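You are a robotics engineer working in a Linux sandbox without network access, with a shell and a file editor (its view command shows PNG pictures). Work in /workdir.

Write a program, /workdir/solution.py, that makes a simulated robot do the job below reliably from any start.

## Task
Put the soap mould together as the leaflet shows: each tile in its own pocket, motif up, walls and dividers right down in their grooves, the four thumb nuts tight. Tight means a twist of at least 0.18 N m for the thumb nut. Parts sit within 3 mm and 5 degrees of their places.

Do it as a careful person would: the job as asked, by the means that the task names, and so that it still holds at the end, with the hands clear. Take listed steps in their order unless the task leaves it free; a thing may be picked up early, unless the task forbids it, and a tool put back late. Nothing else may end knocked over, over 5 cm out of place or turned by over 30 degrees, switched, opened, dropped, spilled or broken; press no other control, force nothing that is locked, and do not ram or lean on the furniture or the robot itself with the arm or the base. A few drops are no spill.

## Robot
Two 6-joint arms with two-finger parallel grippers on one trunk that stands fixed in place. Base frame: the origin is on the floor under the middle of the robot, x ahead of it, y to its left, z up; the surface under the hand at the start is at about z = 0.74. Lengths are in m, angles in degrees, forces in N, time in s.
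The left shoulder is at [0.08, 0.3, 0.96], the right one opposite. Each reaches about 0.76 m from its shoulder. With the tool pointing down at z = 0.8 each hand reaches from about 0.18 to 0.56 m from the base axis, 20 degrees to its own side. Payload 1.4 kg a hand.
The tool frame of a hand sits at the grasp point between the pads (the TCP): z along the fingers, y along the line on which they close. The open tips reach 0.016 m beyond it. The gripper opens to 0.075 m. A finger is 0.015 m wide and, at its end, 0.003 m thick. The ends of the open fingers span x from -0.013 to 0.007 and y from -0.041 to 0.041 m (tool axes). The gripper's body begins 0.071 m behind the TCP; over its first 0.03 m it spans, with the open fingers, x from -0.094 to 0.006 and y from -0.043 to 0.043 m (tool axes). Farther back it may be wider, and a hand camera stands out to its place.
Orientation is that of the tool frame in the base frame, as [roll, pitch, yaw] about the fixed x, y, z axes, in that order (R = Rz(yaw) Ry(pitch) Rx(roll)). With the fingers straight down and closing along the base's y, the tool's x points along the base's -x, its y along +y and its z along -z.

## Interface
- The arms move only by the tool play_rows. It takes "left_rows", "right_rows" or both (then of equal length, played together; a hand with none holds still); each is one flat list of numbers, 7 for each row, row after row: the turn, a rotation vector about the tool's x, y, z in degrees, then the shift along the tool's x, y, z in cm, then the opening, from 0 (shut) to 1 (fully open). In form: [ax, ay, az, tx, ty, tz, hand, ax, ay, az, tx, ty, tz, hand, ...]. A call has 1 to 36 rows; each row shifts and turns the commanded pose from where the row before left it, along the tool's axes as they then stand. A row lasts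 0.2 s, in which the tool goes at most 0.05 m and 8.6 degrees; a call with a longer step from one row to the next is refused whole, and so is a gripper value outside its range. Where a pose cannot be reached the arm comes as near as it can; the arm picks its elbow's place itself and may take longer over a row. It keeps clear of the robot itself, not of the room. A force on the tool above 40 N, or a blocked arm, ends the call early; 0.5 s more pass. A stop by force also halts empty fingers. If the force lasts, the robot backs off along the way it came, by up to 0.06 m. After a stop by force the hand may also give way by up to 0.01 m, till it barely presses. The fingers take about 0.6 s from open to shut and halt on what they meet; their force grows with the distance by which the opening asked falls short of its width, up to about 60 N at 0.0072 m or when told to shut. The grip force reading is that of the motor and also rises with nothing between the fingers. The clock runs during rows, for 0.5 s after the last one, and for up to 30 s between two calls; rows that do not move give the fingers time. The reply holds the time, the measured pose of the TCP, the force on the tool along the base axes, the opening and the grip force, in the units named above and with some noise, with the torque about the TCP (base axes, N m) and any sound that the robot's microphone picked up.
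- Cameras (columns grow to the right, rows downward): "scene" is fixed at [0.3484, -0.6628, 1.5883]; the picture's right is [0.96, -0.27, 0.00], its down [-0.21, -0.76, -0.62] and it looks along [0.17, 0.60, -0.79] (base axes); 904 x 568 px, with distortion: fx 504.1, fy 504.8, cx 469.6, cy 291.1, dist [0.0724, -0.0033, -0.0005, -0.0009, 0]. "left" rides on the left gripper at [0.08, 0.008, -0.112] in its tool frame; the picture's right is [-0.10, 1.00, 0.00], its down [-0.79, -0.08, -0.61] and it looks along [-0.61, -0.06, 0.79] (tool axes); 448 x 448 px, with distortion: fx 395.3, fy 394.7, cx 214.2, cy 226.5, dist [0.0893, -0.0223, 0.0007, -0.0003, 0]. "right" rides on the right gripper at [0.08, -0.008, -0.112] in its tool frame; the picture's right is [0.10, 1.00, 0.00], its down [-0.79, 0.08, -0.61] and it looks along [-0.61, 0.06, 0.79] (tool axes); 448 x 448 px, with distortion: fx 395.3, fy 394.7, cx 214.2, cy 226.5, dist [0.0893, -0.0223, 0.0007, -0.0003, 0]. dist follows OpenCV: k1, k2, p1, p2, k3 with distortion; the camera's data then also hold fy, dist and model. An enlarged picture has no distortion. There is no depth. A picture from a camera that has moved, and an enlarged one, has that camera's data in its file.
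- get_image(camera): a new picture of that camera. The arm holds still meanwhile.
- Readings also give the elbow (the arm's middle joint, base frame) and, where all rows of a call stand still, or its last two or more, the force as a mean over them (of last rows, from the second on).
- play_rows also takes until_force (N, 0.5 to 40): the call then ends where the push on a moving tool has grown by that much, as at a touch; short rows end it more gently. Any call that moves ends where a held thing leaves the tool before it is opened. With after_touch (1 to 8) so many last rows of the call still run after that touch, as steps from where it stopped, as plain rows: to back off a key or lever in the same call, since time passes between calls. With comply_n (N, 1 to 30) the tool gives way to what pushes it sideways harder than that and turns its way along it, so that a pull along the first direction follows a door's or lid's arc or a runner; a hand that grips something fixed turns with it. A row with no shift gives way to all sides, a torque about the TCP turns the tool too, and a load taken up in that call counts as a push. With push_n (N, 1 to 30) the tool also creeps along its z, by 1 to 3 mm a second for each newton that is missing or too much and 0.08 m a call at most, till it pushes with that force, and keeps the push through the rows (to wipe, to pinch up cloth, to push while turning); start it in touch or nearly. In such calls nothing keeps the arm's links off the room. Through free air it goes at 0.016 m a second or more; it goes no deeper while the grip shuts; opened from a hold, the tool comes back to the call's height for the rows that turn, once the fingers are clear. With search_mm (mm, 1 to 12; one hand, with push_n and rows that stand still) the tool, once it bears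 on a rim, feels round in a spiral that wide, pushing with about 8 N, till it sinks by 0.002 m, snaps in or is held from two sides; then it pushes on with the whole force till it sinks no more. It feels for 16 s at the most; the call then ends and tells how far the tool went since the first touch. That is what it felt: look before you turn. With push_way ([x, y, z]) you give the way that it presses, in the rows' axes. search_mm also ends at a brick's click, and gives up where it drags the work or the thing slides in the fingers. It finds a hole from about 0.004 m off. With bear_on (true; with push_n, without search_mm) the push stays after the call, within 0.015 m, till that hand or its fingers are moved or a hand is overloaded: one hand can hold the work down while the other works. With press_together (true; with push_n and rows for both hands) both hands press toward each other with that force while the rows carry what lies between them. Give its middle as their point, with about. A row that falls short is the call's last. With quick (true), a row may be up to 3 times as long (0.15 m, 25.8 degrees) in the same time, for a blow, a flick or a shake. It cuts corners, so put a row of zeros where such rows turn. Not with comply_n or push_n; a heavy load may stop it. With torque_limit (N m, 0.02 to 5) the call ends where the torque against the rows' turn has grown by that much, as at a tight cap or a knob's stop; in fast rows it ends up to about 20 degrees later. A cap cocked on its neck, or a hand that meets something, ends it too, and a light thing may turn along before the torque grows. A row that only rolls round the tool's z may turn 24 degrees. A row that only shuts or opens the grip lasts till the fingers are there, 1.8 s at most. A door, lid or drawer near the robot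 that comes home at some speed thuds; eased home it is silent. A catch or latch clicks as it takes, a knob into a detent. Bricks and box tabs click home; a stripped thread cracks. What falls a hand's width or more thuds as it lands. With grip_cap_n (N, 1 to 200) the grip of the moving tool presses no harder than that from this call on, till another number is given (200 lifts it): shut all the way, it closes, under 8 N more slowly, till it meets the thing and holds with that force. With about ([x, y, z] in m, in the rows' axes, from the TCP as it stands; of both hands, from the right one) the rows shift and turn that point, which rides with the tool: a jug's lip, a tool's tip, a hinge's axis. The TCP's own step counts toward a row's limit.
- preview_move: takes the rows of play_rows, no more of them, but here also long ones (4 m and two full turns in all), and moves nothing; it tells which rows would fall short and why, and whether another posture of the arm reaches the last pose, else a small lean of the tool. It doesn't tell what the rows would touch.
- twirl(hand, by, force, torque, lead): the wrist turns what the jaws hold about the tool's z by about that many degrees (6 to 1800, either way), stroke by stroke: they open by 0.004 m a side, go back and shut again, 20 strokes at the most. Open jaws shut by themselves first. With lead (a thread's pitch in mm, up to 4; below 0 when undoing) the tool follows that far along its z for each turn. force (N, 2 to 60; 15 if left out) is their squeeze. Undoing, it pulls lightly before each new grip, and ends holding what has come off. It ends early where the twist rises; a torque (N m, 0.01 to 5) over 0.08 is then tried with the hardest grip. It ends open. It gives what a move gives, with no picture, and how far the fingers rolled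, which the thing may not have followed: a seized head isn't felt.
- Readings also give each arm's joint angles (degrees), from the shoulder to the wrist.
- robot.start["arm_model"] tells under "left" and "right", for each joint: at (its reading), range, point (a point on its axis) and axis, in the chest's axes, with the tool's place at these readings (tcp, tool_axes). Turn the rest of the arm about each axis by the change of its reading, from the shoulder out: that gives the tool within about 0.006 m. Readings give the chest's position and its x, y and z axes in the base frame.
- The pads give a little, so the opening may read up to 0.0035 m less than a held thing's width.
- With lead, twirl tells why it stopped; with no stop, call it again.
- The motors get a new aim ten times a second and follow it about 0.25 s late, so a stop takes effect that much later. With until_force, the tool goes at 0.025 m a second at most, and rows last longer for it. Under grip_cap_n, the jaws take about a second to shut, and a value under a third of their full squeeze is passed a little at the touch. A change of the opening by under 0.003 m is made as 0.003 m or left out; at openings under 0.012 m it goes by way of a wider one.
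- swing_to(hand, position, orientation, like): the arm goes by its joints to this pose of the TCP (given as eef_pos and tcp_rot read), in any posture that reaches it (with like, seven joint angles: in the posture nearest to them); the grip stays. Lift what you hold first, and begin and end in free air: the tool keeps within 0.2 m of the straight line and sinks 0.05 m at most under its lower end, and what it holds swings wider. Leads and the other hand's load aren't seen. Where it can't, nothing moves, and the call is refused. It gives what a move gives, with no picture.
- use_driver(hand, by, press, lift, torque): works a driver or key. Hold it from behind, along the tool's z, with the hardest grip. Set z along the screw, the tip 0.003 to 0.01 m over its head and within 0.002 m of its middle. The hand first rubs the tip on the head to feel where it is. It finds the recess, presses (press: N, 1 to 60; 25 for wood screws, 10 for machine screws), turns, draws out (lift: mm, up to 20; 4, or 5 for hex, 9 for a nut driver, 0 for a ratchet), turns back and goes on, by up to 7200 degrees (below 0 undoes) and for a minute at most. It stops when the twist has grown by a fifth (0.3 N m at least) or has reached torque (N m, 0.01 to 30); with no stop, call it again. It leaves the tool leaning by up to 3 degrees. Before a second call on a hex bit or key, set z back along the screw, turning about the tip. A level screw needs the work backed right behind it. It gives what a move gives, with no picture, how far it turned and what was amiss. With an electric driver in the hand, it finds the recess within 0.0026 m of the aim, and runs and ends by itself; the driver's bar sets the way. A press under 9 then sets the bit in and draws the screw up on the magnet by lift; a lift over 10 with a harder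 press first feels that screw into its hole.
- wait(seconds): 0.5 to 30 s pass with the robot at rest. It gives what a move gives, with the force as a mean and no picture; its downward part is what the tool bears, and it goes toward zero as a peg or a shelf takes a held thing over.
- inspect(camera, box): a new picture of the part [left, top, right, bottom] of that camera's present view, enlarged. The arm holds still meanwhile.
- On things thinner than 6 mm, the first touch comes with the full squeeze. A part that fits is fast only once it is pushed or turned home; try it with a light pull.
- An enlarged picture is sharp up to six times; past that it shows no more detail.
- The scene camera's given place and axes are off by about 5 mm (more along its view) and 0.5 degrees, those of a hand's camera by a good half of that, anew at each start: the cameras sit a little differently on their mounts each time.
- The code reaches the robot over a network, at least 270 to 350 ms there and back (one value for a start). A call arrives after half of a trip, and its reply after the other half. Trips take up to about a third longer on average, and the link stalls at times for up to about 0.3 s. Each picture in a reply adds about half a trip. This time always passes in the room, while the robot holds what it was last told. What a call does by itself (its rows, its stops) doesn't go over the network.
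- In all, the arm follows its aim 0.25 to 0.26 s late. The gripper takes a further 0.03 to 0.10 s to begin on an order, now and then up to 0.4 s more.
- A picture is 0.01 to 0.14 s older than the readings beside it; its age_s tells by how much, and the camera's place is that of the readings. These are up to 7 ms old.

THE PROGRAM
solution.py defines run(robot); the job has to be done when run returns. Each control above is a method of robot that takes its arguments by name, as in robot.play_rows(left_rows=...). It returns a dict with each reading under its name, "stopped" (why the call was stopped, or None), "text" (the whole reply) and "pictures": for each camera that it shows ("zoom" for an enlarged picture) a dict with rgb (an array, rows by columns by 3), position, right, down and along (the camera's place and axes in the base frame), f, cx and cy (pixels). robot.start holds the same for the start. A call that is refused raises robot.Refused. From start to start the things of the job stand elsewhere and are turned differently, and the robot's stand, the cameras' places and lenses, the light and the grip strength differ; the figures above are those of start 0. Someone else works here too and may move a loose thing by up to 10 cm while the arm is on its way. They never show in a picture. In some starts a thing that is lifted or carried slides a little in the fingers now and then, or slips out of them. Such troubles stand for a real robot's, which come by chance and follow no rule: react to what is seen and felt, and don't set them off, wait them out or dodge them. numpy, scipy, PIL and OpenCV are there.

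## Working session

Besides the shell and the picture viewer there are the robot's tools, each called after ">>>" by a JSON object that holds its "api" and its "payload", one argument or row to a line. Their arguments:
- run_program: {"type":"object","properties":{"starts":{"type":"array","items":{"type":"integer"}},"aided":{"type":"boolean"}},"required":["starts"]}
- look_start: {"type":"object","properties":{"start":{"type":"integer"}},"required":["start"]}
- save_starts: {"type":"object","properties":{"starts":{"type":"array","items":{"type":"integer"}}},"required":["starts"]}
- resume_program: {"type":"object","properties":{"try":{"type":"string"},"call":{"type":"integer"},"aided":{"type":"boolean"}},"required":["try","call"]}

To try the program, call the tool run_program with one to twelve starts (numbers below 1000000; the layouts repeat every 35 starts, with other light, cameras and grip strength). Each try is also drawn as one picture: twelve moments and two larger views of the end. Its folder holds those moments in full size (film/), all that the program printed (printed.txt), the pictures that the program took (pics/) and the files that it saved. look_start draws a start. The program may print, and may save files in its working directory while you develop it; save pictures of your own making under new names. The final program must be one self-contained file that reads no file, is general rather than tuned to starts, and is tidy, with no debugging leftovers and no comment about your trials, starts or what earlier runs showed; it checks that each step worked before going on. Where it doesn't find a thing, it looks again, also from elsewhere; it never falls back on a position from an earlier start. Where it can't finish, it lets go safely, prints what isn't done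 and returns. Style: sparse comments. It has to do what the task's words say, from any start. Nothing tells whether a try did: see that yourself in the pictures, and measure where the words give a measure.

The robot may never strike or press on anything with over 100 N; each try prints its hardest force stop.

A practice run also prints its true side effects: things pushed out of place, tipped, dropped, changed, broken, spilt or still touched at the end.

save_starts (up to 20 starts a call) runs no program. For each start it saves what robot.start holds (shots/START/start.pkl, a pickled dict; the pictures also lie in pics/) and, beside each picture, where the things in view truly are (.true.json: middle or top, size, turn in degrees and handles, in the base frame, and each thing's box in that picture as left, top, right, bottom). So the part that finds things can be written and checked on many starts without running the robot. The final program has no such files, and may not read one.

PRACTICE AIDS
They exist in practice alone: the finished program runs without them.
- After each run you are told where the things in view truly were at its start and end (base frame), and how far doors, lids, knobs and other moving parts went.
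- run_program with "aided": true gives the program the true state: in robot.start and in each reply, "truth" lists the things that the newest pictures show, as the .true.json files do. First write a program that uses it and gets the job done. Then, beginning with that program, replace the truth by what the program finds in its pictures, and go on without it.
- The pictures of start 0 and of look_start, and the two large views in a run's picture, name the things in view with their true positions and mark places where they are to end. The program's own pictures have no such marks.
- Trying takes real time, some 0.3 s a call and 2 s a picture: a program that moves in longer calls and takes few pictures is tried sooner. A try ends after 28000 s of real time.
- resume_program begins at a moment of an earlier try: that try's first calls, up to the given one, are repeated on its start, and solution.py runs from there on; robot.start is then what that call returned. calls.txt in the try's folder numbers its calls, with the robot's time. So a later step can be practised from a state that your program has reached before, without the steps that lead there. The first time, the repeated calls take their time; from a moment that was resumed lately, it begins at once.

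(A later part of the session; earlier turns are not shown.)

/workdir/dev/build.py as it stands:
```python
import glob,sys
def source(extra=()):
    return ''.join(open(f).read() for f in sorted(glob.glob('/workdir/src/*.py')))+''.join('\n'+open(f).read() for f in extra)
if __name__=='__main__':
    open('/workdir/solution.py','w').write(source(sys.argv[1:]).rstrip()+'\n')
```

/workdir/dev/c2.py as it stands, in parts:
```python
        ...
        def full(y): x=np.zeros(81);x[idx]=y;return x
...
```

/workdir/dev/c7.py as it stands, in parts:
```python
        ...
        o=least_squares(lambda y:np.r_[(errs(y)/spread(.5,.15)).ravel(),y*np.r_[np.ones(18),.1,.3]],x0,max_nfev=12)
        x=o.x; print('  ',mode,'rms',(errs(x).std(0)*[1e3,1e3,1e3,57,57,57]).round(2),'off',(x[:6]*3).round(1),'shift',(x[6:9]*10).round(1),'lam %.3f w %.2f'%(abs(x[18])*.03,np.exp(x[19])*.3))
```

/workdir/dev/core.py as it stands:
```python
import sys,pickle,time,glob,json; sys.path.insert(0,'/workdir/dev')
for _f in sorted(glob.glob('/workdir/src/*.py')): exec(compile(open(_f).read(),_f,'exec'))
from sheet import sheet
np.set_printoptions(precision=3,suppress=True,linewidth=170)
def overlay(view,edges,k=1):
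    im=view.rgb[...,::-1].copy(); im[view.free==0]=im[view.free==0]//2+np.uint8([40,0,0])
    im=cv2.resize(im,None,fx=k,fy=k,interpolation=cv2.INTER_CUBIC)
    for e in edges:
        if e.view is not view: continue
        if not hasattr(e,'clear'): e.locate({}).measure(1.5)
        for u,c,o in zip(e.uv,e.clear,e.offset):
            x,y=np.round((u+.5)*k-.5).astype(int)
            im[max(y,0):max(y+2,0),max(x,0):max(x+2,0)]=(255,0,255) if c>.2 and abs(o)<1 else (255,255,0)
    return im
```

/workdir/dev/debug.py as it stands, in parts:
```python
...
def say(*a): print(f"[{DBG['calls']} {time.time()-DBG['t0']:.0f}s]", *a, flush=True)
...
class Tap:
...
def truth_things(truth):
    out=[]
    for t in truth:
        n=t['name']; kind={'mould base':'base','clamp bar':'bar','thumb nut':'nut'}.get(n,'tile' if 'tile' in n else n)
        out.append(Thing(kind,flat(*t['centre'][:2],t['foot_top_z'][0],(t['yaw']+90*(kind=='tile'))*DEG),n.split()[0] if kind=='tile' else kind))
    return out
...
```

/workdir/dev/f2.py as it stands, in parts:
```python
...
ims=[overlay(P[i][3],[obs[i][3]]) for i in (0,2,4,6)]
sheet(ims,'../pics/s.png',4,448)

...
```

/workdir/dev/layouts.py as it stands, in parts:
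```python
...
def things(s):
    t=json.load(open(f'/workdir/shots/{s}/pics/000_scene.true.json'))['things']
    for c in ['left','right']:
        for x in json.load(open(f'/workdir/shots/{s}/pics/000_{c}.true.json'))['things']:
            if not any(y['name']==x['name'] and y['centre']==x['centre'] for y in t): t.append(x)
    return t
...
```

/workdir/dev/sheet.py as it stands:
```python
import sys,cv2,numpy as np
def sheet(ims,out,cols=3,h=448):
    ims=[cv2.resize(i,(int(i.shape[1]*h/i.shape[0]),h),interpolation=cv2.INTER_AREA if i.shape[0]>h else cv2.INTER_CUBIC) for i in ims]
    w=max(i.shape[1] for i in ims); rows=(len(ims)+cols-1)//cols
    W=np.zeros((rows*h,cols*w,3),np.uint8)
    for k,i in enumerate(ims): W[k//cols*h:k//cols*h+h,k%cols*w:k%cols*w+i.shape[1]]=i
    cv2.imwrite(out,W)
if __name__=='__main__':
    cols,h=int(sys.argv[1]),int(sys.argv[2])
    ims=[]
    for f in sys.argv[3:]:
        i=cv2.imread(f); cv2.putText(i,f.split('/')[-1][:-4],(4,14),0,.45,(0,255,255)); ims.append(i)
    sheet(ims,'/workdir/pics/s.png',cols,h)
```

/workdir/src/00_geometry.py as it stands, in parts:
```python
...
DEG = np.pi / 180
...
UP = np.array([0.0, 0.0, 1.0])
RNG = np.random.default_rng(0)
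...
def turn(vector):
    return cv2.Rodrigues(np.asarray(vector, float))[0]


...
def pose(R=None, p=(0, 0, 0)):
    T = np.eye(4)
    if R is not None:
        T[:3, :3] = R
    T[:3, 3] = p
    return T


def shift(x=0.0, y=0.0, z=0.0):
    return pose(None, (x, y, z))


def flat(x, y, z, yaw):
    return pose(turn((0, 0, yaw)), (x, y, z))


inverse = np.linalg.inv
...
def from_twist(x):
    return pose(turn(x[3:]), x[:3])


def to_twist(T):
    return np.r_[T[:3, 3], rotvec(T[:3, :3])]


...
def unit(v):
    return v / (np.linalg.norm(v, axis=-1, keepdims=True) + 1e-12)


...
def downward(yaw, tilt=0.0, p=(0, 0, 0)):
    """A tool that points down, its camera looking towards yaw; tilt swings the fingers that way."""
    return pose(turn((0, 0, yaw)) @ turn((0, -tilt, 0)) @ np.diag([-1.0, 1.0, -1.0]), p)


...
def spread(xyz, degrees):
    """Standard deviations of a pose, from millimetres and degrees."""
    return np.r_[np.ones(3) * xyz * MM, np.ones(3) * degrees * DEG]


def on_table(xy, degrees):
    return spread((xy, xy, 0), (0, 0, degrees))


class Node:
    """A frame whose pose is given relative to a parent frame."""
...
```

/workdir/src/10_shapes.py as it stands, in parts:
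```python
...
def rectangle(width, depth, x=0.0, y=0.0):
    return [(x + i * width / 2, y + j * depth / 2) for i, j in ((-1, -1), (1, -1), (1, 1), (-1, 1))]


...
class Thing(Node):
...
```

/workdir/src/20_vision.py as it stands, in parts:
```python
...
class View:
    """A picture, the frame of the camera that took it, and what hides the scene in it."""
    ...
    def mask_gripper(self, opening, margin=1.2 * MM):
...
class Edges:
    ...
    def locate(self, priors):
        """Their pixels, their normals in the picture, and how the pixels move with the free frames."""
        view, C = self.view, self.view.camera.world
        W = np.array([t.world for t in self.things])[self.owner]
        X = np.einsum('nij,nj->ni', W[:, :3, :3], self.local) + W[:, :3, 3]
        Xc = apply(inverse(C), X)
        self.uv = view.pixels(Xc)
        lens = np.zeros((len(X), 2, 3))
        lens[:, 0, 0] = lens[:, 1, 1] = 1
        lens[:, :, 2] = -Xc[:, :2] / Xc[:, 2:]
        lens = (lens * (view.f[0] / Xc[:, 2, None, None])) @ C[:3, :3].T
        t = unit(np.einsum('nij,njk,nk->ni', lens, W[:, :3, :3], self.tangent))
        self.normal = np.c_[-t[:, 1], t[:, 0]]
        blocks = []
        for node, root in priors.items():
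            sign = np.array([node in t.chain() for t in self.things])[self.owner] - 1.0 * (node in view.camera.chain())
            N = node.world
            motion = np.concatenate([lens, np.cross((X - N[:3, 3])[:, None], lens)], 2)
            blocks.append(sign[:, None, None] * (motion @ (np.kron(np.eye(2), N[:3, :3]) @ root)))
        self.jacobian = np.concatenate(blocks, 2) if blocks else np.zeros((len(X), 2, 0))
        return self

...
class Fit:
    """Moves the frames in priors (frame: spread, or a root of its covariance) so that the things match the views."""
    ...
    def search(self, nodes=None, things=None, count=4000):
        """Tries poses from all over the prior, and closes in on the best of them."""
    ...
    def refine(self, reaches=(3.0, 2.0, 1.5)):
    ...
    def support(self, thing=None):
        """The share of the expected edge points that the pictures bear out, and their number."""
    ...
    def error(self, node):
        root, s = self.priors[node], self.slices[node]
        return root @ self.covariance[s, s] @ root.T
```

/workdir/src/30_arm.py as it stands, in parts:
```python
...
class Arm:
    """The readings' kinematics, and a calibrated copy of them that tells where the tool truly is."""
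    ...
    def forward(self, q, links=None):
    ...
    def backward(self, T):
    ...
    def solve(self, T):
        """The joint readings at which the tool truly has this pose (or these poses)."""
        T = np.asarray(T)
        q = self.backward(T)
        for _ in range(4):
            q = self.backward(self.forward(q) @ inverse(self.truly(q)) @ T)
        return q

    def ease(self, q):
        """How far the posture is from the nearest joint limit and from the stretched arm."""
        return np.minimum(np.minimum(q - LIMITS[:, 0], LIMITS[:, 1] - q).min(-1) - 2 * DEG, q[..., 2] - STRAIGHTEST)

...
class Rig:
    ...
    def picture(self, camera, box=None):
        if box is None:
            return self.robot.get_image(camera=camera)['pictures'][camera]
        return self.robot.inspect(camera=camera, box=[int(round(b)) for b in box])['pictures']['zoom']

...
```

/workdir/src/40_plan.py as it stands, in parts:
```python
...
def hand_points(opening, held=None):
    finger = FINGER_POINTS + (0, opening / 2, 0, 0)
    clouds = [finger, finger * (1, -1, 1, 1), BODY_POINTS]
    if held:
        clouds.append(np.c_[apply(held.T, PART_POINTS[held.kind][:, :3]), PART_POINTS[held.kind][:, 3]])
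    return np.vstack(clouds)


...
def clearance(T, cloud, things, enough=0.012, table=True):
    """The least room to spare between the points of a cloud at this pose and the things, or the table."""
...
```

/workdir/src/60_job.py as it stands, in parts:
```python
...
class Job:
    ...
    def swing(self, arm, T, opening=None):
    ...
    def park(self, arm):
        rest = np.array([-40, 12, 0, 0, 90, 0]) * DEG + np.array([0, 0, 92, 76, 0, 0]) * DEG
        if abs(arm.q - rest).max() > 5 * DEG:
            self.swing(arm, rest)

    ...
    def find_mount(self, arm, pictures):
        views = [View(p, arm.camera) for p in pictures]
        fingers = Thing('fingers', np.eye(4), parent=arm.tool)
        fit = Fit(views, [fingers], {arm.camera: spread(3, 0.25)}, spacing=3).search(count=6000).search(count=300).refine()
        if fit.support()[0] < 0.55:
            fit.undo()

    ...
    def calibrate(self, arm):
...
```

```bash
cd /workdir && cat > dev/t2.py <<'EOF'
def run(robot):
    robot=Tap(robot); job=Job(robot); rig=job.rig; log=[]
    job.things=truth_things(robot.start['truth']); job.base=job.things[0]
    D=[t for t in job.things if 'divider' in t.kind]; T=D[0].T.copy(); T[:3,3]=np.mean([d.T[:3,3] for d in D],0)-(0,0,.006); job.things.append(Thing('rack',T))
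    for arm in rig.arms: job.find_mount(arm,[robot.start['pictures'][arm.name]])
    _pic=rig.picture
    def pic(camera,box=None):
        p=_pic(camera,box); a=rig.left if camera=='left' else rig.right
        log.append(dict(cam=camera,pic=p,q=a.q,read=a.read,mount=a.camera.T,opening=a.opening,guess=a.tool.T)); return p
    rig.picture=pic
    for arm in rig.arms:
        job.calibrate(arm)
        sight=unit(arm.camera.T[:3,2]-0.2*arm.camera.T[:3,1]); k=0
        mine=[t for t in job.things if t.T[1,3]*arm.side>-.12]
        while k<50:
            T=downward(RNG.uniform(-np.pi,np.pi),RNG.uniform(-25,60)*DEG)@pose(turn((RNG.uniform(-.3,.3),0,0)))
            t=mine[RNG.integers(len(mine))] if k%3 else job.base
            T[:3,3]=t.T[:3,3]+(0,0,.02)-T[:3,:3]@(arm.camera.T[:3,3]+sight*RNG.uniform(.17,.33))
            q=arm.solve(T)
            if arm.ease(q)<-5*DEG or (k%2 and q[2]>50*DEG) or T[0,3]<.22 or T[1,3]*arm.side<-.15 or (T[:3,:3]@sight)[2]>-.5: continue
            if clearance(T,hand_points(.075),job.things,.05)<.035: continue
            job.swing(arm,q); rig.picture(arm.name); k+=1
    job.park(rig.right)
    for l in log: l['pic']={k:v for k,v in l['pic'].items()}
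    pickle.dump(dict(log=log,truth=robot.start['truth']),open('log.pkl','wb')); say('done')
EOF
python dev/build.py dev/debug.py dev/t2.py
```

```text
(no output)
```

>>> {"api": "run_program", "payload": {
  "starts": [11,0,14],
  "aided": true
}}

```text
start 11: the program ran to its end; ended at 494 s after 239 calls; force stops 0; side effects: none; picture: runs/013_start11/film.png
truly, at the start (base frame, m): mould base middle [0.481, -0.047, 0.786], turned -87.0 degrees; pink motif tile middle [0.557, -0.346, 0.747], turned -104.0 degrees; yellow motif tile middle [0.343, -0.429, 0.747], turned 25.0 degrees; teal motif tile middle [0.459, -0.271, 0.747], turned -116.0 degrees; purple motif tile middle [0.36, -0.237, 0.747], turned -81.0 degrees; orange motif tile middle [0.531, -0.445, 0.747], turned -179.0 degrees; blue motif tile middle [0.342, -0.315, 0.747], turned -97.0 degrees; long wall middle [0.317, 0.304, 0.765], turned -88.0 degrees; end wall middle [0.441, 0.307, 0.765], turned 89.0 degrees; cross divider middle [0.615, 0.222, 0.771], turned -64.0 degrees; clamp bar middle [0.68, -0.391, 0.745], turned 108.0 degrees; long wall middle [0.393, 0.258, 0.765], turned 93.0 degrees; end wall middle [0.494, 0.236, 0.765], turned -104.0 degrees; cross divider middle [0.65, 0.239, 0.771], turned -64.0 degrees; clamp bar middle [0.686, -0.042, 0.745], turned -79.0 degrees; long divider middle [0.579, 0.204, 0.771], turned -64.0 degrees
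truly, at the end (base frame, m): mould base middle [0.481, -0.047, 0.786], turned -87.0 degrees; pink motif tile middle [0.557, -0.346, 0.747], turned -104.0 degrees; yellow motif tile middle [0.343, -0.429, 0.747], turned 25.0 degrees; teal motif tile middle [0.459, -0.271, 0.747], turned -116.0 degrees; purple motif tile middle [0.36, -0.237, 0.747], turned -81.0 degrees; orange motif tile middle [0.531, -0.445, 0.747], turned -179.0 degrees; blue motif tile middle [0.342, -0.315, 0.747], turned -97.0 degrees; long wall middle [0.317, 0.304, 0.765], turned -88.0 degrees; end wall middle [0.441, 0.307, 0.765], turned 89.0 degrees; cross divider middle [0.615, 0.222, 0.771], turned -64.0 degrees; clamp bar middle [0.68, -0.391, 0.745], turned 108.0 degrees; long wall middle [0.393, 0.258, 0.765], turned 93.0 degrees; end wall middle [0.494, 0.236, 0.765], turned -104.0 degrees; cross divider middle [0.65, 0.239, 0.771], turned -64.0 degrees; clamp bar middle [0.686, -0.042, 0.745], turned -79.0 degrees; long divider middle [0.579, 0.204, 0.771], turned -64.0 degrees
[0 0s]  fit find_mount 0.88/197  [-0.4  1.6  3.1  0.  -0.1 -0.2]
[0 0s]  fit find_mount 0.89/192  [ 0.9 -0.9  0.8  0.   0.1  0. ]
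[3 5s]  fit calibrate 0.93/356  [-4.5  8.3 14.1  0.7  4.7  2.5]
[5 6s]  fit calibrate 0.93/341  [-0.1  1.1  0.4  0.   0.3 -0.2]
[7 11s]  fit calibrate 0.92/345  [-6.4 -1.   6.3 -0.6 -0.5 -0.8]
[9 16s]  fit calibrate 0.82/361  [ 8.7 -3.4  9.  -0.  -0.3 -0.1]
[11 18s]  fit calibrate 0.83/457  [ 1.5 -1.5  0.1  0.2  0.4 -0.2]
[13 21s]  fit calibrate 0.86/284  [1.2 0.2 1.3 0.1 0.  0.2]
[15 23s]  fit calibrate 0.85/470  [-1.4  3.4  2.2 -0.7 -0.   0.1]
[17 25s]  fit calibrate 0.82/421  [-0.7  0.3  1.5 -0.1 -0.1  0.1]
[19 28s]  fit calibrate 0.92/335  [-0.   1.2 -0.  -0.1  0.  -0. ]
[122 168s]  fit calibrate 0.92/414  [-1.2 10.6  5.4  1.3 -1.5 -1.3]
[124 170s]  fit calibrate 0.89/376  [ 0.6 -0.6  0.4 -0.  -0.  -0. ]
[126 173s]  fit calibrate 0.81/394  [ 0.6  0.6 -2.6 -0.5 -0.  -0.2]
[128 176s]  fit calibrate 0.78/416  [ 0.2  1.7  1.3 -0.  -0.3 -0.3]
[130 179s]  fit calibrate 0.90/380  [-0.3  2.7  0.2 -0.1 -0.   0.2]
[132 181s]  fit calibrate 0.75/349  [ 0.3 -2.1 -0.1  0.1 -0.1 -0.1]
[134 185s]  fit calibrate 0.93/400  [-0.4 -0.5 -0.1  0.  -0.1 -0.1]
[136 188s]  fit calibrate 0.78/317  [ 0.2 -0.1  0.3  0.  -0.2  0.3]
[138 191s]  fit calibrate 0.80/483  [-0.  -0.2  0.3  0.1 -0.1 -0.1]
[239 318s] done

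start 0: the program ran to its end; ended at 506 s after 240 calls; force stops 0; side effects: none; picture: runs/013_start0/film.png
truly, at the start (base frame, m): mould base middle [0.473, 0.01, 0.786], turned -91.0 degrees; pink motif tile middle [0.427, -0.271, 0.747], turned -91.0 degrees; yellow motif tile middle [0.348, -0.412, 0.747], turned 116.0 degrees; teal motif tile middle [0.441, -0.185, 0.747], turned 20.0 degrees; purple motif tile middle [0.351, -0.167, 0.747], turned -99.0 degrees; orange motif tile middle [0.467, -0.384, 0.747], turned -172.0 degrees; blue motif tile middle [0.33, -0.288, 0.747], turned -3.0 degrees; long wall middle [0.342, 0.332, 0.765], turned -92.0 degrees; end wall middle [0.45, 0.329, 0.765], turned 86.0 degrees; cross divider middle [0.592, 0.322, 0.771], turned -95.0 degrees; clamp bar middle [0.564, -0.263, 0.745], turned -89.0 degrees; long wall middle [0.399, 0.298, 0.765], turned 87.0 degrees; end wall middle [0.494, 0.348, 0.765], turned -97.0 degrees; cross divider middle [0.632, 0.319, 0.771], turned -95.0 degrees; clamp bar middle [0.672, -0.072, 0.745], turned 79.0 degrees; long divider middle [0.553, 0.325, 0.771], turned -95.0 degrees
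truly, at the end (base frame, m): mould base middle [0.473, 0.01, 0.786], turned -91.0 degrees; pink motif tile middle [0.427, -0.271, 0.747], turned -91.0 degrees; yellow motif tile middle [0.348, -0.412, 0.747], turned 116.0 degrees; teal motif tile middle [0.441, -0.185, 0.747], turned 20.0 degrees; purple motif tile middle [0.351, -0.167, 0.747], turned -99.0 degrees; orange motif tile middle [0.467, -0.384, 0.747], turned -172.0 degrees; blue motif tile middle [0.33, -0.288, 0.747], turned -3.0 degrees; long wall middle [0.342, 0.332, 0.765], turned -92.0 degrees; end wall middle [0.45, 0.329, 0.765], turned 86.0 degrees; cross divider middle [0.592, 0.322, 0.771], turned -95.0 degrees; clamp bar middle [0.564, -0.263, 0.745], turned -89.0 degrees; long wall middle [0.399, 0.298, 0.765], turned 87.0 degrees; end wall middle [0.494, 0.348, 0.765], turned -97.0 degrees; cross divider middle [0.632, 0.319, 0.771], turned -95.0 degrees; clamp bar middle [0.672, -0.072, 0.745], turned 79.0 degrees; long divider middle [0.553, 0.325, 0.771], turned -95.0 degrees
[0 0s]  fit find_mount 0.81/197  [-2.7 -0.   2.7  0.1  0.1 -0.1]
[0 0s]  fit find_mount 0.85/186  [-3.8  1.6 -2.8  0.1  0.2  0.4]
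[3 6s]  fit calibrate 0.91/359  [  1.4 -12.7   5.4   0.1  -3.2  -1.6]
[5 8s]  fit calibrate 0.89/368  [-0.6  1.2  2.4 -0.3 -0.2  0.3]
[7 11s]  fit calibrate 0.79/442  [1.9 2.  0.9 0.  0.1 0.3]
[9 14s]  fit calibrate 0.76/463  [ 0.6  0.3 -0.9  0.  -0.1 -0.4]
[11 17s]  fit calibrate 0.82/426  [ 0.1 -1.8  0.2 -0.2 -0.  -0.1]
[13 19s]  fit calibrate 0.94/421  [ 0.8  0.8  0.8 -0.1  0.   0.1]
[15 22s]  fit calibrate 0.85/385  [ 0.4  0.3 -0.4  0.   0.   0.1]
[17 24s]  fit calibrate 0.81/495  [ 0.1 -0.1 -0.   0.   0.3 -0.1]
[19 26s]  fit calibrate 0.80/321  [ 0.2  0.5 -0.1 -0.1  0.2 -0. ]
[122 164s]  fit calibrate 0.96/335  [ 2.  -8.6  9.9 -2.6 -0.7 -2.7]
[124 169s]  fit calibrate 0.94/368  [ 1.2  0.1  0.9  0.3 -0.1  0.1]
[126 171s]  fit calibrate 0.84/392  [ 2.4  0.6  1.   0.  -0.4 -0.4]
[128 174s]  fit calibrate 0.82/295  [-0.9 -0.2 -0.7 -0.1  0.1  0. ]
[130 176s]  fit calibrate 0.93/336  [-1.   1.6  0.7  0.1  0.1 -0.2]
[132 178s]  fit calibrate 0.91/337  [-0.5  1.2  1.6 -0.   0.3 -0.2]
[134 181s]  fit calibrate 0.84/487  [-1.7 -0.5  1.3 -0.  -0.1  0.3]
[136 183s]  fit calibrate 0.85/384  [-0.   0.1 -0.6  0.1  0.2 -0.1]
[138 185s]  fit calibrate 0.95/378  [ 0.7 -0.   0.2  0.   0.2 -0.1]
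[240 323s] done

start 14: the program ran to its end; ended at 566 s after 239 calls; force stops 0; side effects: none; picture: runs/013_start14/film.png
truly, at the start (base frame, m): mould base middle [0.458, 0.078, 0.786], turned -89.0 degrees; pink motif tile middle [0.408, -0.24, 0.747], turned -84.0 degrees; yellow motif tile middle [0.297, -0.434, 0.747], turned -59.0 degrees; teal motif tile middle [0.382, -0.116, 0.747], turned -64.0 degrees; purple motif tile middle [0.277, -0.156, 0.747], turned 96.0 degrees; orange motif tile middle [0.44, -0.405, 0.747], turned -18.0 degrees; blue motif tile middle [0.298, -0.235, 0.747], turned -93.0 degrees; long wall middle [0.275, 0.358, 0.765], turned -95.0 degrees; end wall middle [0.399, 0.366, 0.765], turned 86.0 degrees; cross divider middle [0.637, 0.338, 0.771], turned -58.0 degrees; clamp bar middle [0.5, -0.175, 0.745], turned -100.0 degrees; long wall middle [0.336, 0.378, 0.765], turned 85.0 degrees; end wall middle [0.455, 0.406, 0.765], turned -91.0 degrees; cross divider middle [0.671, 0.359, 0.771], turned -58.0 degrees; clamp bar middle [0.636, -0.164, 0.745], turned -104.0 degrees; long divider middle [0.603, 0.317, 0.771], turned -58.0 degrees
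truly, at the end (base frame, m): mould base middle [0.458, 0.078, 0.786], turned -89.0 degrees; pink motif tile middle [0.408, -0.24, 0.747], turned -84.0 degrees; yellow motif tile middle [0.297, -0.434, 0.747], turned -59.0 degrees; teal motif tile middle [0.382, -0.116, 0.747], turned -64.0 degrees; purple motif tile middle [0.277, -0.156, 0.747], turned 96.0 degrees; orange motif tile middle [0.44, -0.405, 0.747], turned -18.0 degrees; blue motif tile middle [0.298, -0.235, 0.747], turned -93.0 degrees; long wall middle [0.275, 0.358, 0.765], turned -95.0 degrees; cross divider middle [0.637, 0.338, 0.771], turned -58.0 degrees; clamp bar middle [0.5, -0.175, 0.745], turned -100.0 degrees; long wall middle [0.336, 0.378, 0.765], turned 85.0 degrees; cross divider middle [0.671, 0.359, 0.771], turned -58.0 degrees; clamp bar middle [0.636, -0.164, 0.745], turned -104.0 degrees; long divider middle [0.603, 0.317, 0.771], turned -58.0 degrees; thumb nut middle [0.281, 0.166, 0.747], turned 118.0 degrees; thumb nut middle [0.302, -0.012, 0.747], turned -155.0 degrees
[0 0s]  fit find_mount 0.86/184  [-1.3  0.2 -4.1  0.1 -0.  -0.2]
[0 0s]  fit find_mount 0.76/190  [-1.5 -2.9  0.2 -0.1  0.1 -0.1]
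[3 5s]  fit calibrate 0.85/331  [ -1.6 -12.9   8.6  -1.8  -2.   -1.1]
[5 7s]  fit calibrate 0.90/364  [ 0.2 -1.1  0.1  0.2 -0.1 -0.2]
[7 11s]  fit calibrate 0.77/433  [-0.6  1.   2.1 -0.4 -0.   0.6]
[9 13s]  fit calibrate 0.79/423  [ 1.1 -2.8  0.8 -1.  -0.2 -0. ]
[11 16s]  fit calibrate 0.91/386  [ 1.   2.8 -0.1 -0.  -0.1 -0.3]
[13 19s]  fit calibrate 0.77/496  [ 0.1  0.4  0.7 -0.1 -0.  -0.2]
[15 21s]  fit calibrate 0.80/330  [-0.8  0.5  0.5  0.  -0.   0.2]
[17 24s]  fit calibrate 0.80/363  [0.7 2.6 0.7 0.2 0.1 0.3]
[19 26s]  fit calibrate 0.80/352  [-0.2  0.2 -0.8  0.2 -0.1 -0.2]
[122 180s]  fit calibrate 0.92/365  [16.9  9.1  8.4 -0.  -5.4  2.1]
[124 182s]  fit calibrate 0.93/335  [-1.4 -0.   0.9 -0.1  0.1  0.1]
[126 184s]  fit calibrate 0.82/373  [-0.9  1.7 -3.1  0.  -0.2 -0.2]
[128 187s]  fit calibrate 0.81/399  [-0.7  1.2  0.   0.3  0.1  0.2]
[130 190s]  fit calibrate 0.93/384  [ 4.2  0.1  2.6  0.3 -0.3 -0.1]
[132 194s]  fit calibrate 0.81/556  [-0.7  0.2  0.9 -0.2  0.2  0.1]
[134 197s]  fit calibrate 0.86/392  [ 0.  -0.7 -1.7 -0.   0.2  0.1]
[136 199s]  fit calibrate 0.88/485  [-0.9 -0.1 -0.6  0.  -0.2 -0. ]
[138 201s]  fit calibrate 0.81/470  [-0.2 -1.6 -0.7  0.1  0.1 -0.1]
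[239 357s] done
```

```bash
cd /workdir; ls -la runs | tail -4; tail -n 2 runs/01[345]*/printed.txt
```

```text
drwxr-xr-x  6 agent agent 4096 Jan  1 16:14 012_start0
drwxr-xr-x  5 agent agent 4096 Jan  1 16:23 013_start0
drwxr-xr-x  5 agent agent 4096 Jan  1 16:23 013_start11
drwxr-xr-x  5 agent agent 4096 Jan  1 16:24 013_start14
==> runs/013_start0/printed.txt <==
[138 185s]  fit calibrate 0.95/378  [ 0.7 -0.   0.2  0.   0.2 -0.1]
[240 323s] done

==> runs/013_start11/printed.txt <==
[138 191s]  fit calibrate 0.80/483  [-0.  -0.2  0.3  0.1 -0.1 -0.1]
[239 318s] done

==> runs/013_start14/printed.txt <==
[138 201s]  fit calibrate 0.81/470  [-0.2 -1.6 -0.7  0.1  0.1 -0.1]
[239 357s] done
```

```bash
cd /workdir/dev && cat >> core.py <<'EOF'
def truth_things(truth,rack=True):
    out=[]
    for t in truth:
        n=t['name']; kind={'mould base':'base','clamp bar':'bar','thumb nut':'nut'}.get(n,'tile' if 'tile' in n else n)
        out.append(Thing(kind,flat(*t['centre'][:2],t['foot_top_z'][0],(t['yaw']+90*(kind=='tile'))*DEG),n.split()[0] if kind=='tile' else kind))
    D=[t for t in out if 'divider' in t.kind]
    if rack and len(D)==3:
        T=D[0].T.copy(); T[:3,3]=np.mean([d.T[:3,3] for d in D],0)-(0,0,.006); out.append(Thing('rack',T))
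    return out
def tw(T): return to_twist(T)*[1e3,1e3,1e3,57.3,57.3,57.3]
EOF
cat > c9.py <<'EOF'
from core import *
out={}
for s in sys.argv[1:]:
    L=pickle.load(open(f'../runs/013_start{s}/log.pkl','rb')); things=truth_things(L['truth'])
    for i,l in enumerate(L['log']):
        tool=Node(l['guess']); v=View(l['pic'],Node(l['mount'],tool)).mask_gripper(l['opening']); cam=v.camera=Node(v.camera.world)
        Fit([v],things,{cam:spread(7,1 if i%59>0 else 3)},things).search(count=8000).search(count=300).refine()
        f=Fit([v],things,{cam:spread(10,2),**{t:on_table(.3,.3) for t in things}},things).refine((2,1.5))
        s_=f.support(); print('%.2f'%s_[0],end=' ',flush=True)
        out.setdefault((s,l['cam']),[]).append(dict(q=l['q'],read=l['read'],mount=l['mount'],cam=cam.world,cov=f.error(cam),s=s_))
    print()
pickle.dump(out,open(f'cal_{sys.argv[1]}.pkl','wb'))
EOF
export OMP_NUM_THREADS=1 OPENBLAS_NUM_THREADS=1; (python c9.py 11 > /tmp/a.txt &  python c9.py 0 14 > /tmp/b.txt; wait); cat /tmp/a.txt /tmp/b.txt
```

```text
0.94 0.92 0.92 0.68 0.64 0.67 0.72 0.66 0.83 0.89 0.71 0.74 0.92 0.85 0.84 0.86 0.80 0.81 0.86 0.79 0.82 0.87 0.75 0.76 0.71 0.83 0.75 0.91 0.75 0.86 0.67 0.75 0.69 0.71 0.77 0.70 0.75 0.85 0.83 0.84 0.89 0.91 0.62 0.80 0.89 0.79 0.75 0.72 0.94 0.70 0.80 0.87 0.84 0.81 0.68 0.74 0.73 0.76 0.87 0.89 0.87 0.69 0.65 0.89 0.53 0.93 0.69 0.73 0.78 0.82 0.79 0.85 0.88 0.79 0.87 0.87 0.77 0.86 0.82 0.84 0.78 0.78 0.79 0.81 0.75 0.87 0.78 0.85 0.80 0.83 0.59 0.83 0.77 0.84 0.82 0.70 0.76 0.80 0.83 0.70 0.77 0.74 0.87 0.65 0.74 0.73 0.79 0.92 0.61 0.80 0.71 0.85 0.59 0.86 0.67 0.78 0.85 0.78 
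0.90 0.76 0.65 0.65 0.65 0.89 0.70 0.74 0.69 0.86 0.70 0.83 0.89 0.80 0.87 0.68 0.71 0.82 0.64 0.82 0.86 0.82 0.85 0.82 0.76 0.86 0.84 0.85 0.79 0.76 0.79 0.81 0.84 0.73 0.77 0.80 0.81 0.84 0.82 0.83 0.81 0.87 0.74 0.87 0.84 0.83 0.84 0.86 0.68 0.81 0.79 0.74 0.83 0.68 0.74 0.75 0.88 0.82 0.86 0.83 0.91 0.66 0.67 0.80 0.83 0.82 0.63 0.88 0.88 0.65 0.76 0.75 0.81 0.89 0.82 0.82 0.81 0.86 0.87 0.91 0.81 0.94 0.73 0.86 0.74 0.87 0.89 0.84 0.75 0.86 0.82 0.71 0.89 0.79 0.89 0.90 0.86 0.84 0.84 0.88 0.81 0.92 0.78 0.92 0.93 0.71 0.67 0.93 0.83 0.83 0.75 0.96 0.82 0.91 0.86 0.92 0.88 0.79 
0.78 0.79 0.69 0.65 0.90 0.68 0.66 0.79 0.70 0.79 0.83 0.71 0.79 0.83 0.75 0.68 0.70 0.85 0.78 0.71 0.74 0.93 0.59 0.86 0.70 0.85 0.71 0.86 0.75 0.84 0.87 0.87 0.74 0.79 0.78 0.68 0.87 0.73 0.74 0.84 0.75 0.79 0.78 0.86 0.78 0.94 0.88 0.89 0.77 0.74 0.90 0.72 0.73 0.80 0.88 0.80 0.73 0.72 0.83 0.90 0.79 0.69 0.65 0.87 0.77 0.73 0.85 0.74 0.68 0.77 0.75 0.73 0.81 0.57 0.85 0.89 0.56 0.85 0.80 0.89 0.87 0.78 0.81 0.84 0.84 0.98 0.81 0.62 0.79 0.82 0.82 0.80 0.83 0.89 0.87 0.92 0.92 0.90 0.87 0.79 0.92 0.72 0.68 0.80 0.76 0.90 0.89 0.81 0.85 0.88 0.76 0.60 0.77 0.79 0.74 0.76 0.80 0.57 
```

```bash
cd /workdir/dev && cat > c10.py <<'EOF'
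from core import *
from scipy.optimize import least_squares
from scipy.spatial.transform import Rotation as Rot
data={**pickle.load(open('cal_11.pkl','rb')),**pickle.load(open('cal_0.pkl','rb'))}
def frames(arm,q):
    T=np.tile(np.eye(4),(len(q),1,1)); P=[];A=[]
    for i,s in enumerate(arm.screws):
        a=q[:,i,None,None]; T=T@(np.eye(4)+np.sin(a)*s+(1-np.cos(a))*s@s)
        P.append(T[:,:3,:3]@arm.pivots[i]+T[:,:3,3]); A.append(T[:,:3,:3]@arm.axes[i])
    T=T@arm.home; P=np.stack(P,1);A=np.stack(A,1)
    J=np.concatenate([np.cross(A,T[:,None,:3,3]-P),A],2).swapaxes(1,2)
    return T,P,A,J
def torque(arm,q):
    T,P,A,J=frames(arm,q); pts=[None,(P[:,1]+P[:,2])/2,(P[:,2]+P[:,3])/2,P[:,4],P[:,4],T[:,:3,:3]@[-.044,0,-.09]+T[:,:3,3]]; m=[0,1.4,1.,.45,.4,.7]
    return np.stack([sum((np.cross(pts[j]-P[:,i],[0,0,-9.81*m[j]])*A[:,i]).sum(1) for j in range(max(i,1),6)) for i in range(6)],1)
def twists(D): return np.c_[D[:,:3,3],Rot.from_matrix(D[:,:3,:3]).as_rotvec()]
def dls(J,e,lam,w):
    W=np.r_[1,1,1,w,w,w]; K=J*W[:,None]
    return (K.swapaxes(1,2)@np.linalg.solve(K@K.swapaxes(1,2)+lam**2*np.eye(6),(e*W)[...,None]))[...,0]
def load(key):
    D=[d for d in data[key] if d['s'][0]>.64 and d['s'][1]>120]; arm=Arm(key[1])
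    read=np.array([d['read'] for d in D]); q=arm.backward(read); cam=np.array([d['cam'] for d in D])
    wh=np.array([inverse(np.linalg.cholesky(d['cov']+np.diag(spread(.4,.08)**2))) for d in D])
    return arm,q,cam,wh,D[0]['mount']
if __name__=='__main__':
  for key in data:
    arm,q,cam,wh,mount=load(key); tau=torque(arm,q); T0,_,_,J=frames(arm,q); print(key,len(q))
    for mode in sys.argv[1:]:
        m=mode.split('+')
        def errs(x):
            dq=x[:6]*3*DEG+('c' in m)*x[20:26]*.005*tau+('b' in m)*x[26:32]*.005*np.tanh(tau/.1); s=x[6:9]*.01; lam=abs(x[18])*.03+1e-4; w=np.exp(x[19])*.3
            T=arm.forward(q+dq)
            if 'a' in m: T[:,:3,3]+=x[32]*.3*(T0[:,:3,3]-T[:,:3,3])
            if 'r' in m: T[:,:3,3]+=T[:,:3,:3]@x[33:36]*.01
            if 'shift' in m: T=shift(*s)@T
            if 'ik' in m: T=arm.forward(arm.backward(shift(*s)@T))
            if 'dls' in m: T=arm.forward(q+dq+dls(J,np.r_[s,0,0,0][None]+0*q,lam,w))
            if 'dlsall' in m:
                e=np.c_[T[:,:3,3]-T0[:,:3,3]+s,Rot.from_matrix(T[:,:3,:3]@T0[:,:3,:3].swapaxes(1,2)).as_rotvec()]; T=arm.forward(q+dls(J,e,lam,w))
            return twists(inverse(T@mount@from_twist(x[9:15]*spread(1.5,.3)))@cam)
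        def cost(y):
            r=np.einsum('nij,nj->ni',wh,errs(y)); r=r/(1+(r*r).mean(1,keepdims=True)/16)**.25
            return np.r_[r.ravel(),y*np.r_[np.ones(18),.1,.3,np.ones(16)]]
        x0=np.zeros(36); x0[18]=1
        o=least_squares(cost,x0,max_nfev=15)
        x=o.x; print('  %-12s'%mode,'%4.0f'%o.cost,'rms',(errs(x).std(0)*[1e3,1e3,1e3,57,57,57]).round(2),'off',(x[:6]*3).round(1),'sh',(x[6:9]*10).round(1),'lam %.3f w %.2f'%(abs(x[18])*.03,np.exp(x[19])*.3)*('dls' in mode),*[(x[20:26]*.29).round(2)]*('c' in m),*[(x[26:32]*.29).round(2)]*('b' in m),'a %.2f'%(x[32]*.3)*('a' in m),*[(x[33:]*10).round(1)]*('r' in m))
EOF
python c10.py shift ik dls dlsall shift+a shift+c ik+c ik+a
```

```text
('11', 'left') 58
  shift        2584 rms [4.04 2.93 2.86 0.49 0.54 0.49] off [-0.9  1.6 -6.1 10.7  0.  -0.8] sh [ 11.9  -3.4 -24.6]  
  ik           2381 rms [3.49 3.13 2.49 0.49 0.56 0.48] off [-0.8  1.4 -3.8  8.7  0.  -0.7] sh [ 14.5  -3.8 -15. ]  
  dls          2131 rms [3.28 3.49 2.28 0.52 0.56 0.49] off [-0.9  1.3 -1.9  6.8  0.1 -0.8] sh [18.5 -7.1 -7.6] lam 0.052 w 16.01 
  dlsall       2118 rms [3.22 3.5  2.25 0.52 0.56 0.49] off [-0.9  1.5 -2.1  6.8  0.2 -0.7] sh [18.3 -6.8 -8.4] lam 0.042 w 15.65 
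  shift+a      2383 rms [3.66 3.22 2.73 0.48 0.54 0.5 ] off [-0.7  1.8 -4.6  8.9  0.1 -0.6] sh [ 16.   -5.2 -18.7]  a -0.31
  shift+c      2389 rms [3.94 2.96 2.79 0.39 0.55 0.48] off [-0.8 -0.8 -4.9 11.   0.  -0.7] sh [ 14.5  -3.6 -29. ]  [ 0.    0.14 -0.19  0.76 -0.11  0.  ] 
  ik+c         2169 rms [3.3  3.22 2.48 0.39 0.56 0.47] off [-0.7 -0.9 -4.6  9.1  0.1 -0.6] sh [ 16.8  -4.  -19.6]  [0.   0.14 0.18 0.52 0.18 0.  ] 
  ik+a         2286 rms [3.26 3.26 2.49 0.48 0.55 0.49] off [-0.6  1.6 -3.5  8.1  0.1 -0.6] sh [ 16.9  -4.7 -12.6]  a -0.21
('11', 'right') 54
  shift        1168 rms [1.68 2.61 2.01 0.26 0.27 0.37] off [ 0.   0.6  0.4 -3.4  0.8 -1.1] sh [-9.8  3.9  4.1]  
  ik           1168 rms [1.68 2.61 2.01 0.26 0.27 0.37] off [ 0.   0.6  0.4 -3.4  0.8 -1.1] sh [-9.8  3.9  4.1]  
  dls          1180 rms [1.7  2.61 2.   0.26 0.27 0.37] off [ 0.   0.6  0.4 -3.3  0.9 -1.1] sh [-10.1   3.9   4. ] lam 0.021 w 0.83 
  dlsall       1177 rms [1.69 2.6  2.01 0.26 0.27 0.37] off [ 0.   0.6  0.3 -3.3  0.9 -1.2] sh [-10.1   3.8   3.8] lam 0.019 w 0.89 
  shift+a      1149 rms [1.63 2.63 2.   0.26 0.28 0.37] off [-0.   1.   0.3 -3.7  0.9 -1.1] sh [-8.8  4.   4.5]  a 0.20
  shift+c      1130 rms [1.66 2.53 1.96 0.26 0.29 0.37] off [-0.   0.3 -0.8 -3.6  0.8 -1.1] sh [-9.8  4.2  4.9]  [-0.    0.02  0.31 -0.03 -0.09  0.  ] 
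  ik+c         1130 rms [1.66 2.53 1.96 0.26 0.29 0.37] off [-0.   0.3 -0.8 -3.6  0.8 -1.1] sh [-9.8  4.2  4.9]  [ 0.    0.02  0.31 -0.03 -0.09  0.  ] 
  ik+a         1149 rms [1.63 2.63 2.   0.26 0.28 0.37] off [-0.   1.   0.3 -3.7  0.9 -1.1] sh [-8.8  4.   4.5]  a 0.20
('0', 'left') 59
  shift        2162 rms [2.44 3.09 2.92 0.34 0.37 0.27] off [-0.3  0.9 -1.4  3.9  0.6 -0. ] sh [ 9.3 -4.1 -6.9]  
  ik           2008 rms [2.18 3.04 2.9  0.35 0.38 0.28] off [-0.3  0.8 -0.2  2.9  0.6 -0. ] sh [10.5 -4.4 -1. ]  
  dls          1962 rms [2.19 3.13 2.79 0.36 0.37 0.28] off [-0.4  0.8 -0.   2.6  0.6 -0.1] sh [10.9 -5.6 -1. ] lam 0.011 w 5.81 
  dlsall       1961 rms [2.19 3.14 2.79 0.36 0.37 0.28] off [-0.4  0.8 -0.1  2.6  0.6 -0.2] sh [10.9 -5.6 -1.4] lam 0.010 w 5.94 
  shift+a      2130 rms [2.42 3.21 2.92 0.34 0.37 0.27] off [-0.3  1.  -1.3  3.6  0.6  0.1] sh [10.7 -4.6 -5.2]  a -0.21
  shift+c      2089 rms [2.38 3.15 2.88 0.31 0.35 0.27] off [-0.4 -0.3 -2.3  4.2  0.6 -0.1] sh [10.1 -4.6 -9.4]  [-0.    0.08  0.17  0.52 -0.12  0.  ] 
  ik+c         1941 rms [2.12 3.1  2.87 0.32 0.35 0.27] off [-0.4 -0.2 -2.5  3.1  0.6 -0.1] sh [11.1 -5.1 -3.2]  [0.   0.06 0.45 0.27 0.19 0.  ] 
  ik+a         2008 rms [2.17 3.03 2.9  0.35 0.38 0.28] off [-0.3  0.8 -0.2  2.9  0.6 -0. ] sh [10.4 -4.3 -1.1]  a 0.02
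('0', 'right') 58
  shift        1858 rms [3.26 3.24 2.8  0.48 0.49 0.39] off [ 0.4  0.6  0.2  1.3  2.5 -2. ] sh [ 7.9  4.3 -2. ]  
  ik           1798 rms [3.01 3.3  2.86 0.48 0.48 0.39] off [ 0.4  0.5  0.6  1.   2.5 -2. ] sh [ 8.4  4.5 -1.3]  
  dls          1467 rms [2.51 3.17 2.23 0.47 0.43 0.4 ] off [ 0.2  0.7  0.2  1.7  2.7 -2.2] sh [16.4 11.4 -4.9] lam 0.146 w 0.41 
  dlsall       1475 rms [2.48 3.15 2.34 0.48 0.43 0.39] off [ 0.2  0.7  1.2  0.5  2.8 -2. ] sh [14.6  9.2 -0.1] lam 0.099 w 0.44 
  shift+a      1689 rms [3.02 3.09 2.62 0.51 0.49 0.39] off [ 0.5  0.6 -0.2  1.6  2.4 -1.8] sh [10.8  5.5 -2.5]  a -0.52
  shift+c      1619 rms [3.16 3.22 2.46 0.46 0.5  0.41] off [ 0.2 -1.  -2.4  1.   2.5 -2.1] sh [ 9.2  5.9 -2.4]  [ 0.    0.07  0.73 -0.32  0.19  0.  ] 
  ik+c         1528 rms [2.8  3.28 2.52 0.45 0.49 0.41] off [ 0.2 -0.9 -2.4  0.4  2.5 -2.1] sh [ 9.7  6.2 -0.2]  [-0.    0.06  0.86 -0.43  0.16  0.  ] 
  ik+a         1652 rms [2.85 3.14 2.67 0.5  0.48 0.39] off [ 0.5  0.6  0.   1.5  2.4 -1.9] sh [10.8  5.7 -2.1]  a -0.49
('14', 'left') 58
  shift        1301 rms [2.04 2.63 2.   0.29 0.27 0.2 ] off [-0.3  0.  -0.5  3.4 -0.4  0.3] sh [ 10.9  -0.8 -11.6]  
  ik           1278 rms [2.   2.56 2.05 0.29 0.27 0.2 ] off [-0.2  0.  -0.1  2.9 -0.4  0.4] sh [11.4 -0.3 -9. ]  
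  dls          1222 rms [1.7  2.66 1.94 0.29 0.27 0.21] off [-0.3 -0.1  0.4  2.5 -0.4  0.4] sh [13.1 -1.4 -8. ] lam 0.033 w 1.83 
  dlsall       1217 rms [1.68 2.66 1.93 0.29 0.27 0.21] off [-0.3 -0.1  0.4  2.5 -0.4  0.5] sh [13.  -1.4 -8.3] lam 0.032 w 1.90 
  shift+a      1270 rms [1.92 2.65 2.05 0.28 0.27 0.2 ] off [-0.3  0.3 -0.7  3.2 -0.4  0.4] sh [ 11.9  -1.2 -10.8]  a -0.21
  shift+c      1223 rms [1.99 2.6  1.93 0.28 0.28 0.21] off [-0.3 -0.6  1.7  3.8 -0.4  0.3] sh [ 11.4  -0.9 -14.8]  [-0.    0.04 -0.53  0.87 -0.58  0.  ] 
  ik+c         1209 rms [1.96 2.55 1.97 0.28 0.28 0.21] off [-0.2 -0.6  1.8  3.4 -0.4  0.4] sh [ 11.8  -0.5 -12.1]  [-0.    0.04 -0.45  0.84 -0.43  0.  ] 
  ik+a         1262 rms [1.95 2.59 2.06 0.28 0.27 0.2 ] off [-0.3  0.2 -0.4  3.  -0.4  0.3] sh [12.  -0.8 -9.4]  a -0.16
('14', 'right') 53
  shift        1530 rms [3.23 3.66 2.87 0.54 0.43 0.43] off [ 0.3  1.1  1.3 -5.2  0.3  4.2] sh [-10.9  -4.5   7. ]  
  ik           1530 rms [3.23 3.66 2.87 0.54 0.43 0.43] off [ 0.3  1.1  1.3 -5.2  0.3  4.2] sh [-10.9  -4.5   7. ]  
  dls          1544 rms [3.14 3.67 2.95 0.54 0.43 0.42] off [ 0.3  1.   1.2 -5.   0.3  4.2] sh [-10.8  -4.4   5.7] lam 0.018 w 0.56 
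  dlsall       1539 rms [3.16 3.67 2.9  0.55 0.42 0.42] off [ 0.3  1.   1.3 -5.1  0.4  4. ] sh [-10.6  -4.3   6. ] lam 0.016 w 0.59 
  shift+a      1360 rms [2.99 3.86 2.54 0.55 0.42 0.42] off [ 0.4  2.5  1.3 -6.7  0.3  4.3] sh [-8.4 -2.1  6.6]  a 0.42
  shift+c      1268 rms [2.8  3.69 2.61 0.5  0.44 0.38] off [ 0.3 -0.6 -0.2 -5.5  0.3  4.1] sh [-9.8 -3.3  6.6]  [-0.    0.08  0.53 -0.33  0.34  0.  ] 
  ik+c         1268 rms [2.8  3.69 2.61 0.5  0.44 0.38] off [ 0.3 -0.6 -0.2 -5.5  0.3  4.1] sh [-9.8 -3.3  6.6]  [-0.    0.08  0.53 -0.33  0.34  0.  ] 
  ik+a         1360 rms [2.99 3.86 2.54 0.55 0.42 0.42] off [ 0.4  2.5  1.3 -6.7  0.3  4.3] sh [-8.4 -2.1  6.6]  a 0.42
```

```bash
cd /workdir/dev && cat > c11.py <<'EOF'
from c10 import *
def scatter(rows,cols,S=150):
    W=np.full((len(rows)*S,len(cols)*S,3),255,np.uint8)
    for i,(rn,r) in enumerate(rows.items()):
        lo,hi=np.percentile(r,[1,99]); 
        for j,(cn,c) in enumerate(cols.items()):
            cv2.rectangle(W,(j*S,i*S),(j*S+S,i*S+S),(200,200,200))
            for a,b in zip(c,r): cv2.circle(W,(int(j*S+8+(S-16)*(a-c.min())/np.ptp(c)),int(i*S+S-8-(S-24)*np.clip((b-lo)/(hi-lo),-.05,1.05))),2,(200,0,0),-1)
            cv2.putText(W,f'{rn} {lo:.1f}..{hi:.1f}' if j==0 else (cn+' %.0f..%.0f'%(c.min(),c.max()))*(i==0),(j*S+2,i*S+11),0,.4,(0,0,200))
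    return W
if __name__=='__main__':
    key=(sys.argv[1],sys.argv[2])
    arm,q,cam,wh,mount=load(key); T0,P,A,J=frames(arm,q); T=cam@inverse(mount)
    w=Rot.from_matrix(T[:,:3,:3]@T0[:,:3,:3].swapaxes(1,2)).as_rotvec()
    a=np.linalg.solve(A[:,3:].swapaxes(1,2),w[...,None])[...,0]/DEG; dp=(T[:,:3,3]-T0[:,:3,3])*1e3
    side=A[:,1]; out=np.cross(side,UP)
    rows=dict(p4=a[:,0],p5=a[:,1],p6=a[:,2],out=(dp*out).sum(1),side=(dp*side).sum(1),z=dp[:,2])
    cols={**{f'q{i+1}':q[:,i]/DEG for i in range(6)},'pitch':q[:,1:4].sum(1)/DEG,'x':T0[:,0,3]*100,'y':T0[:,1,3]*100,'z':T0[:,2,3]*100}
    cv2.imwrite('../pics/s.png',scatter(rows,cols))
EOF
python c11.py 11 left
```

```text
(no output)
```

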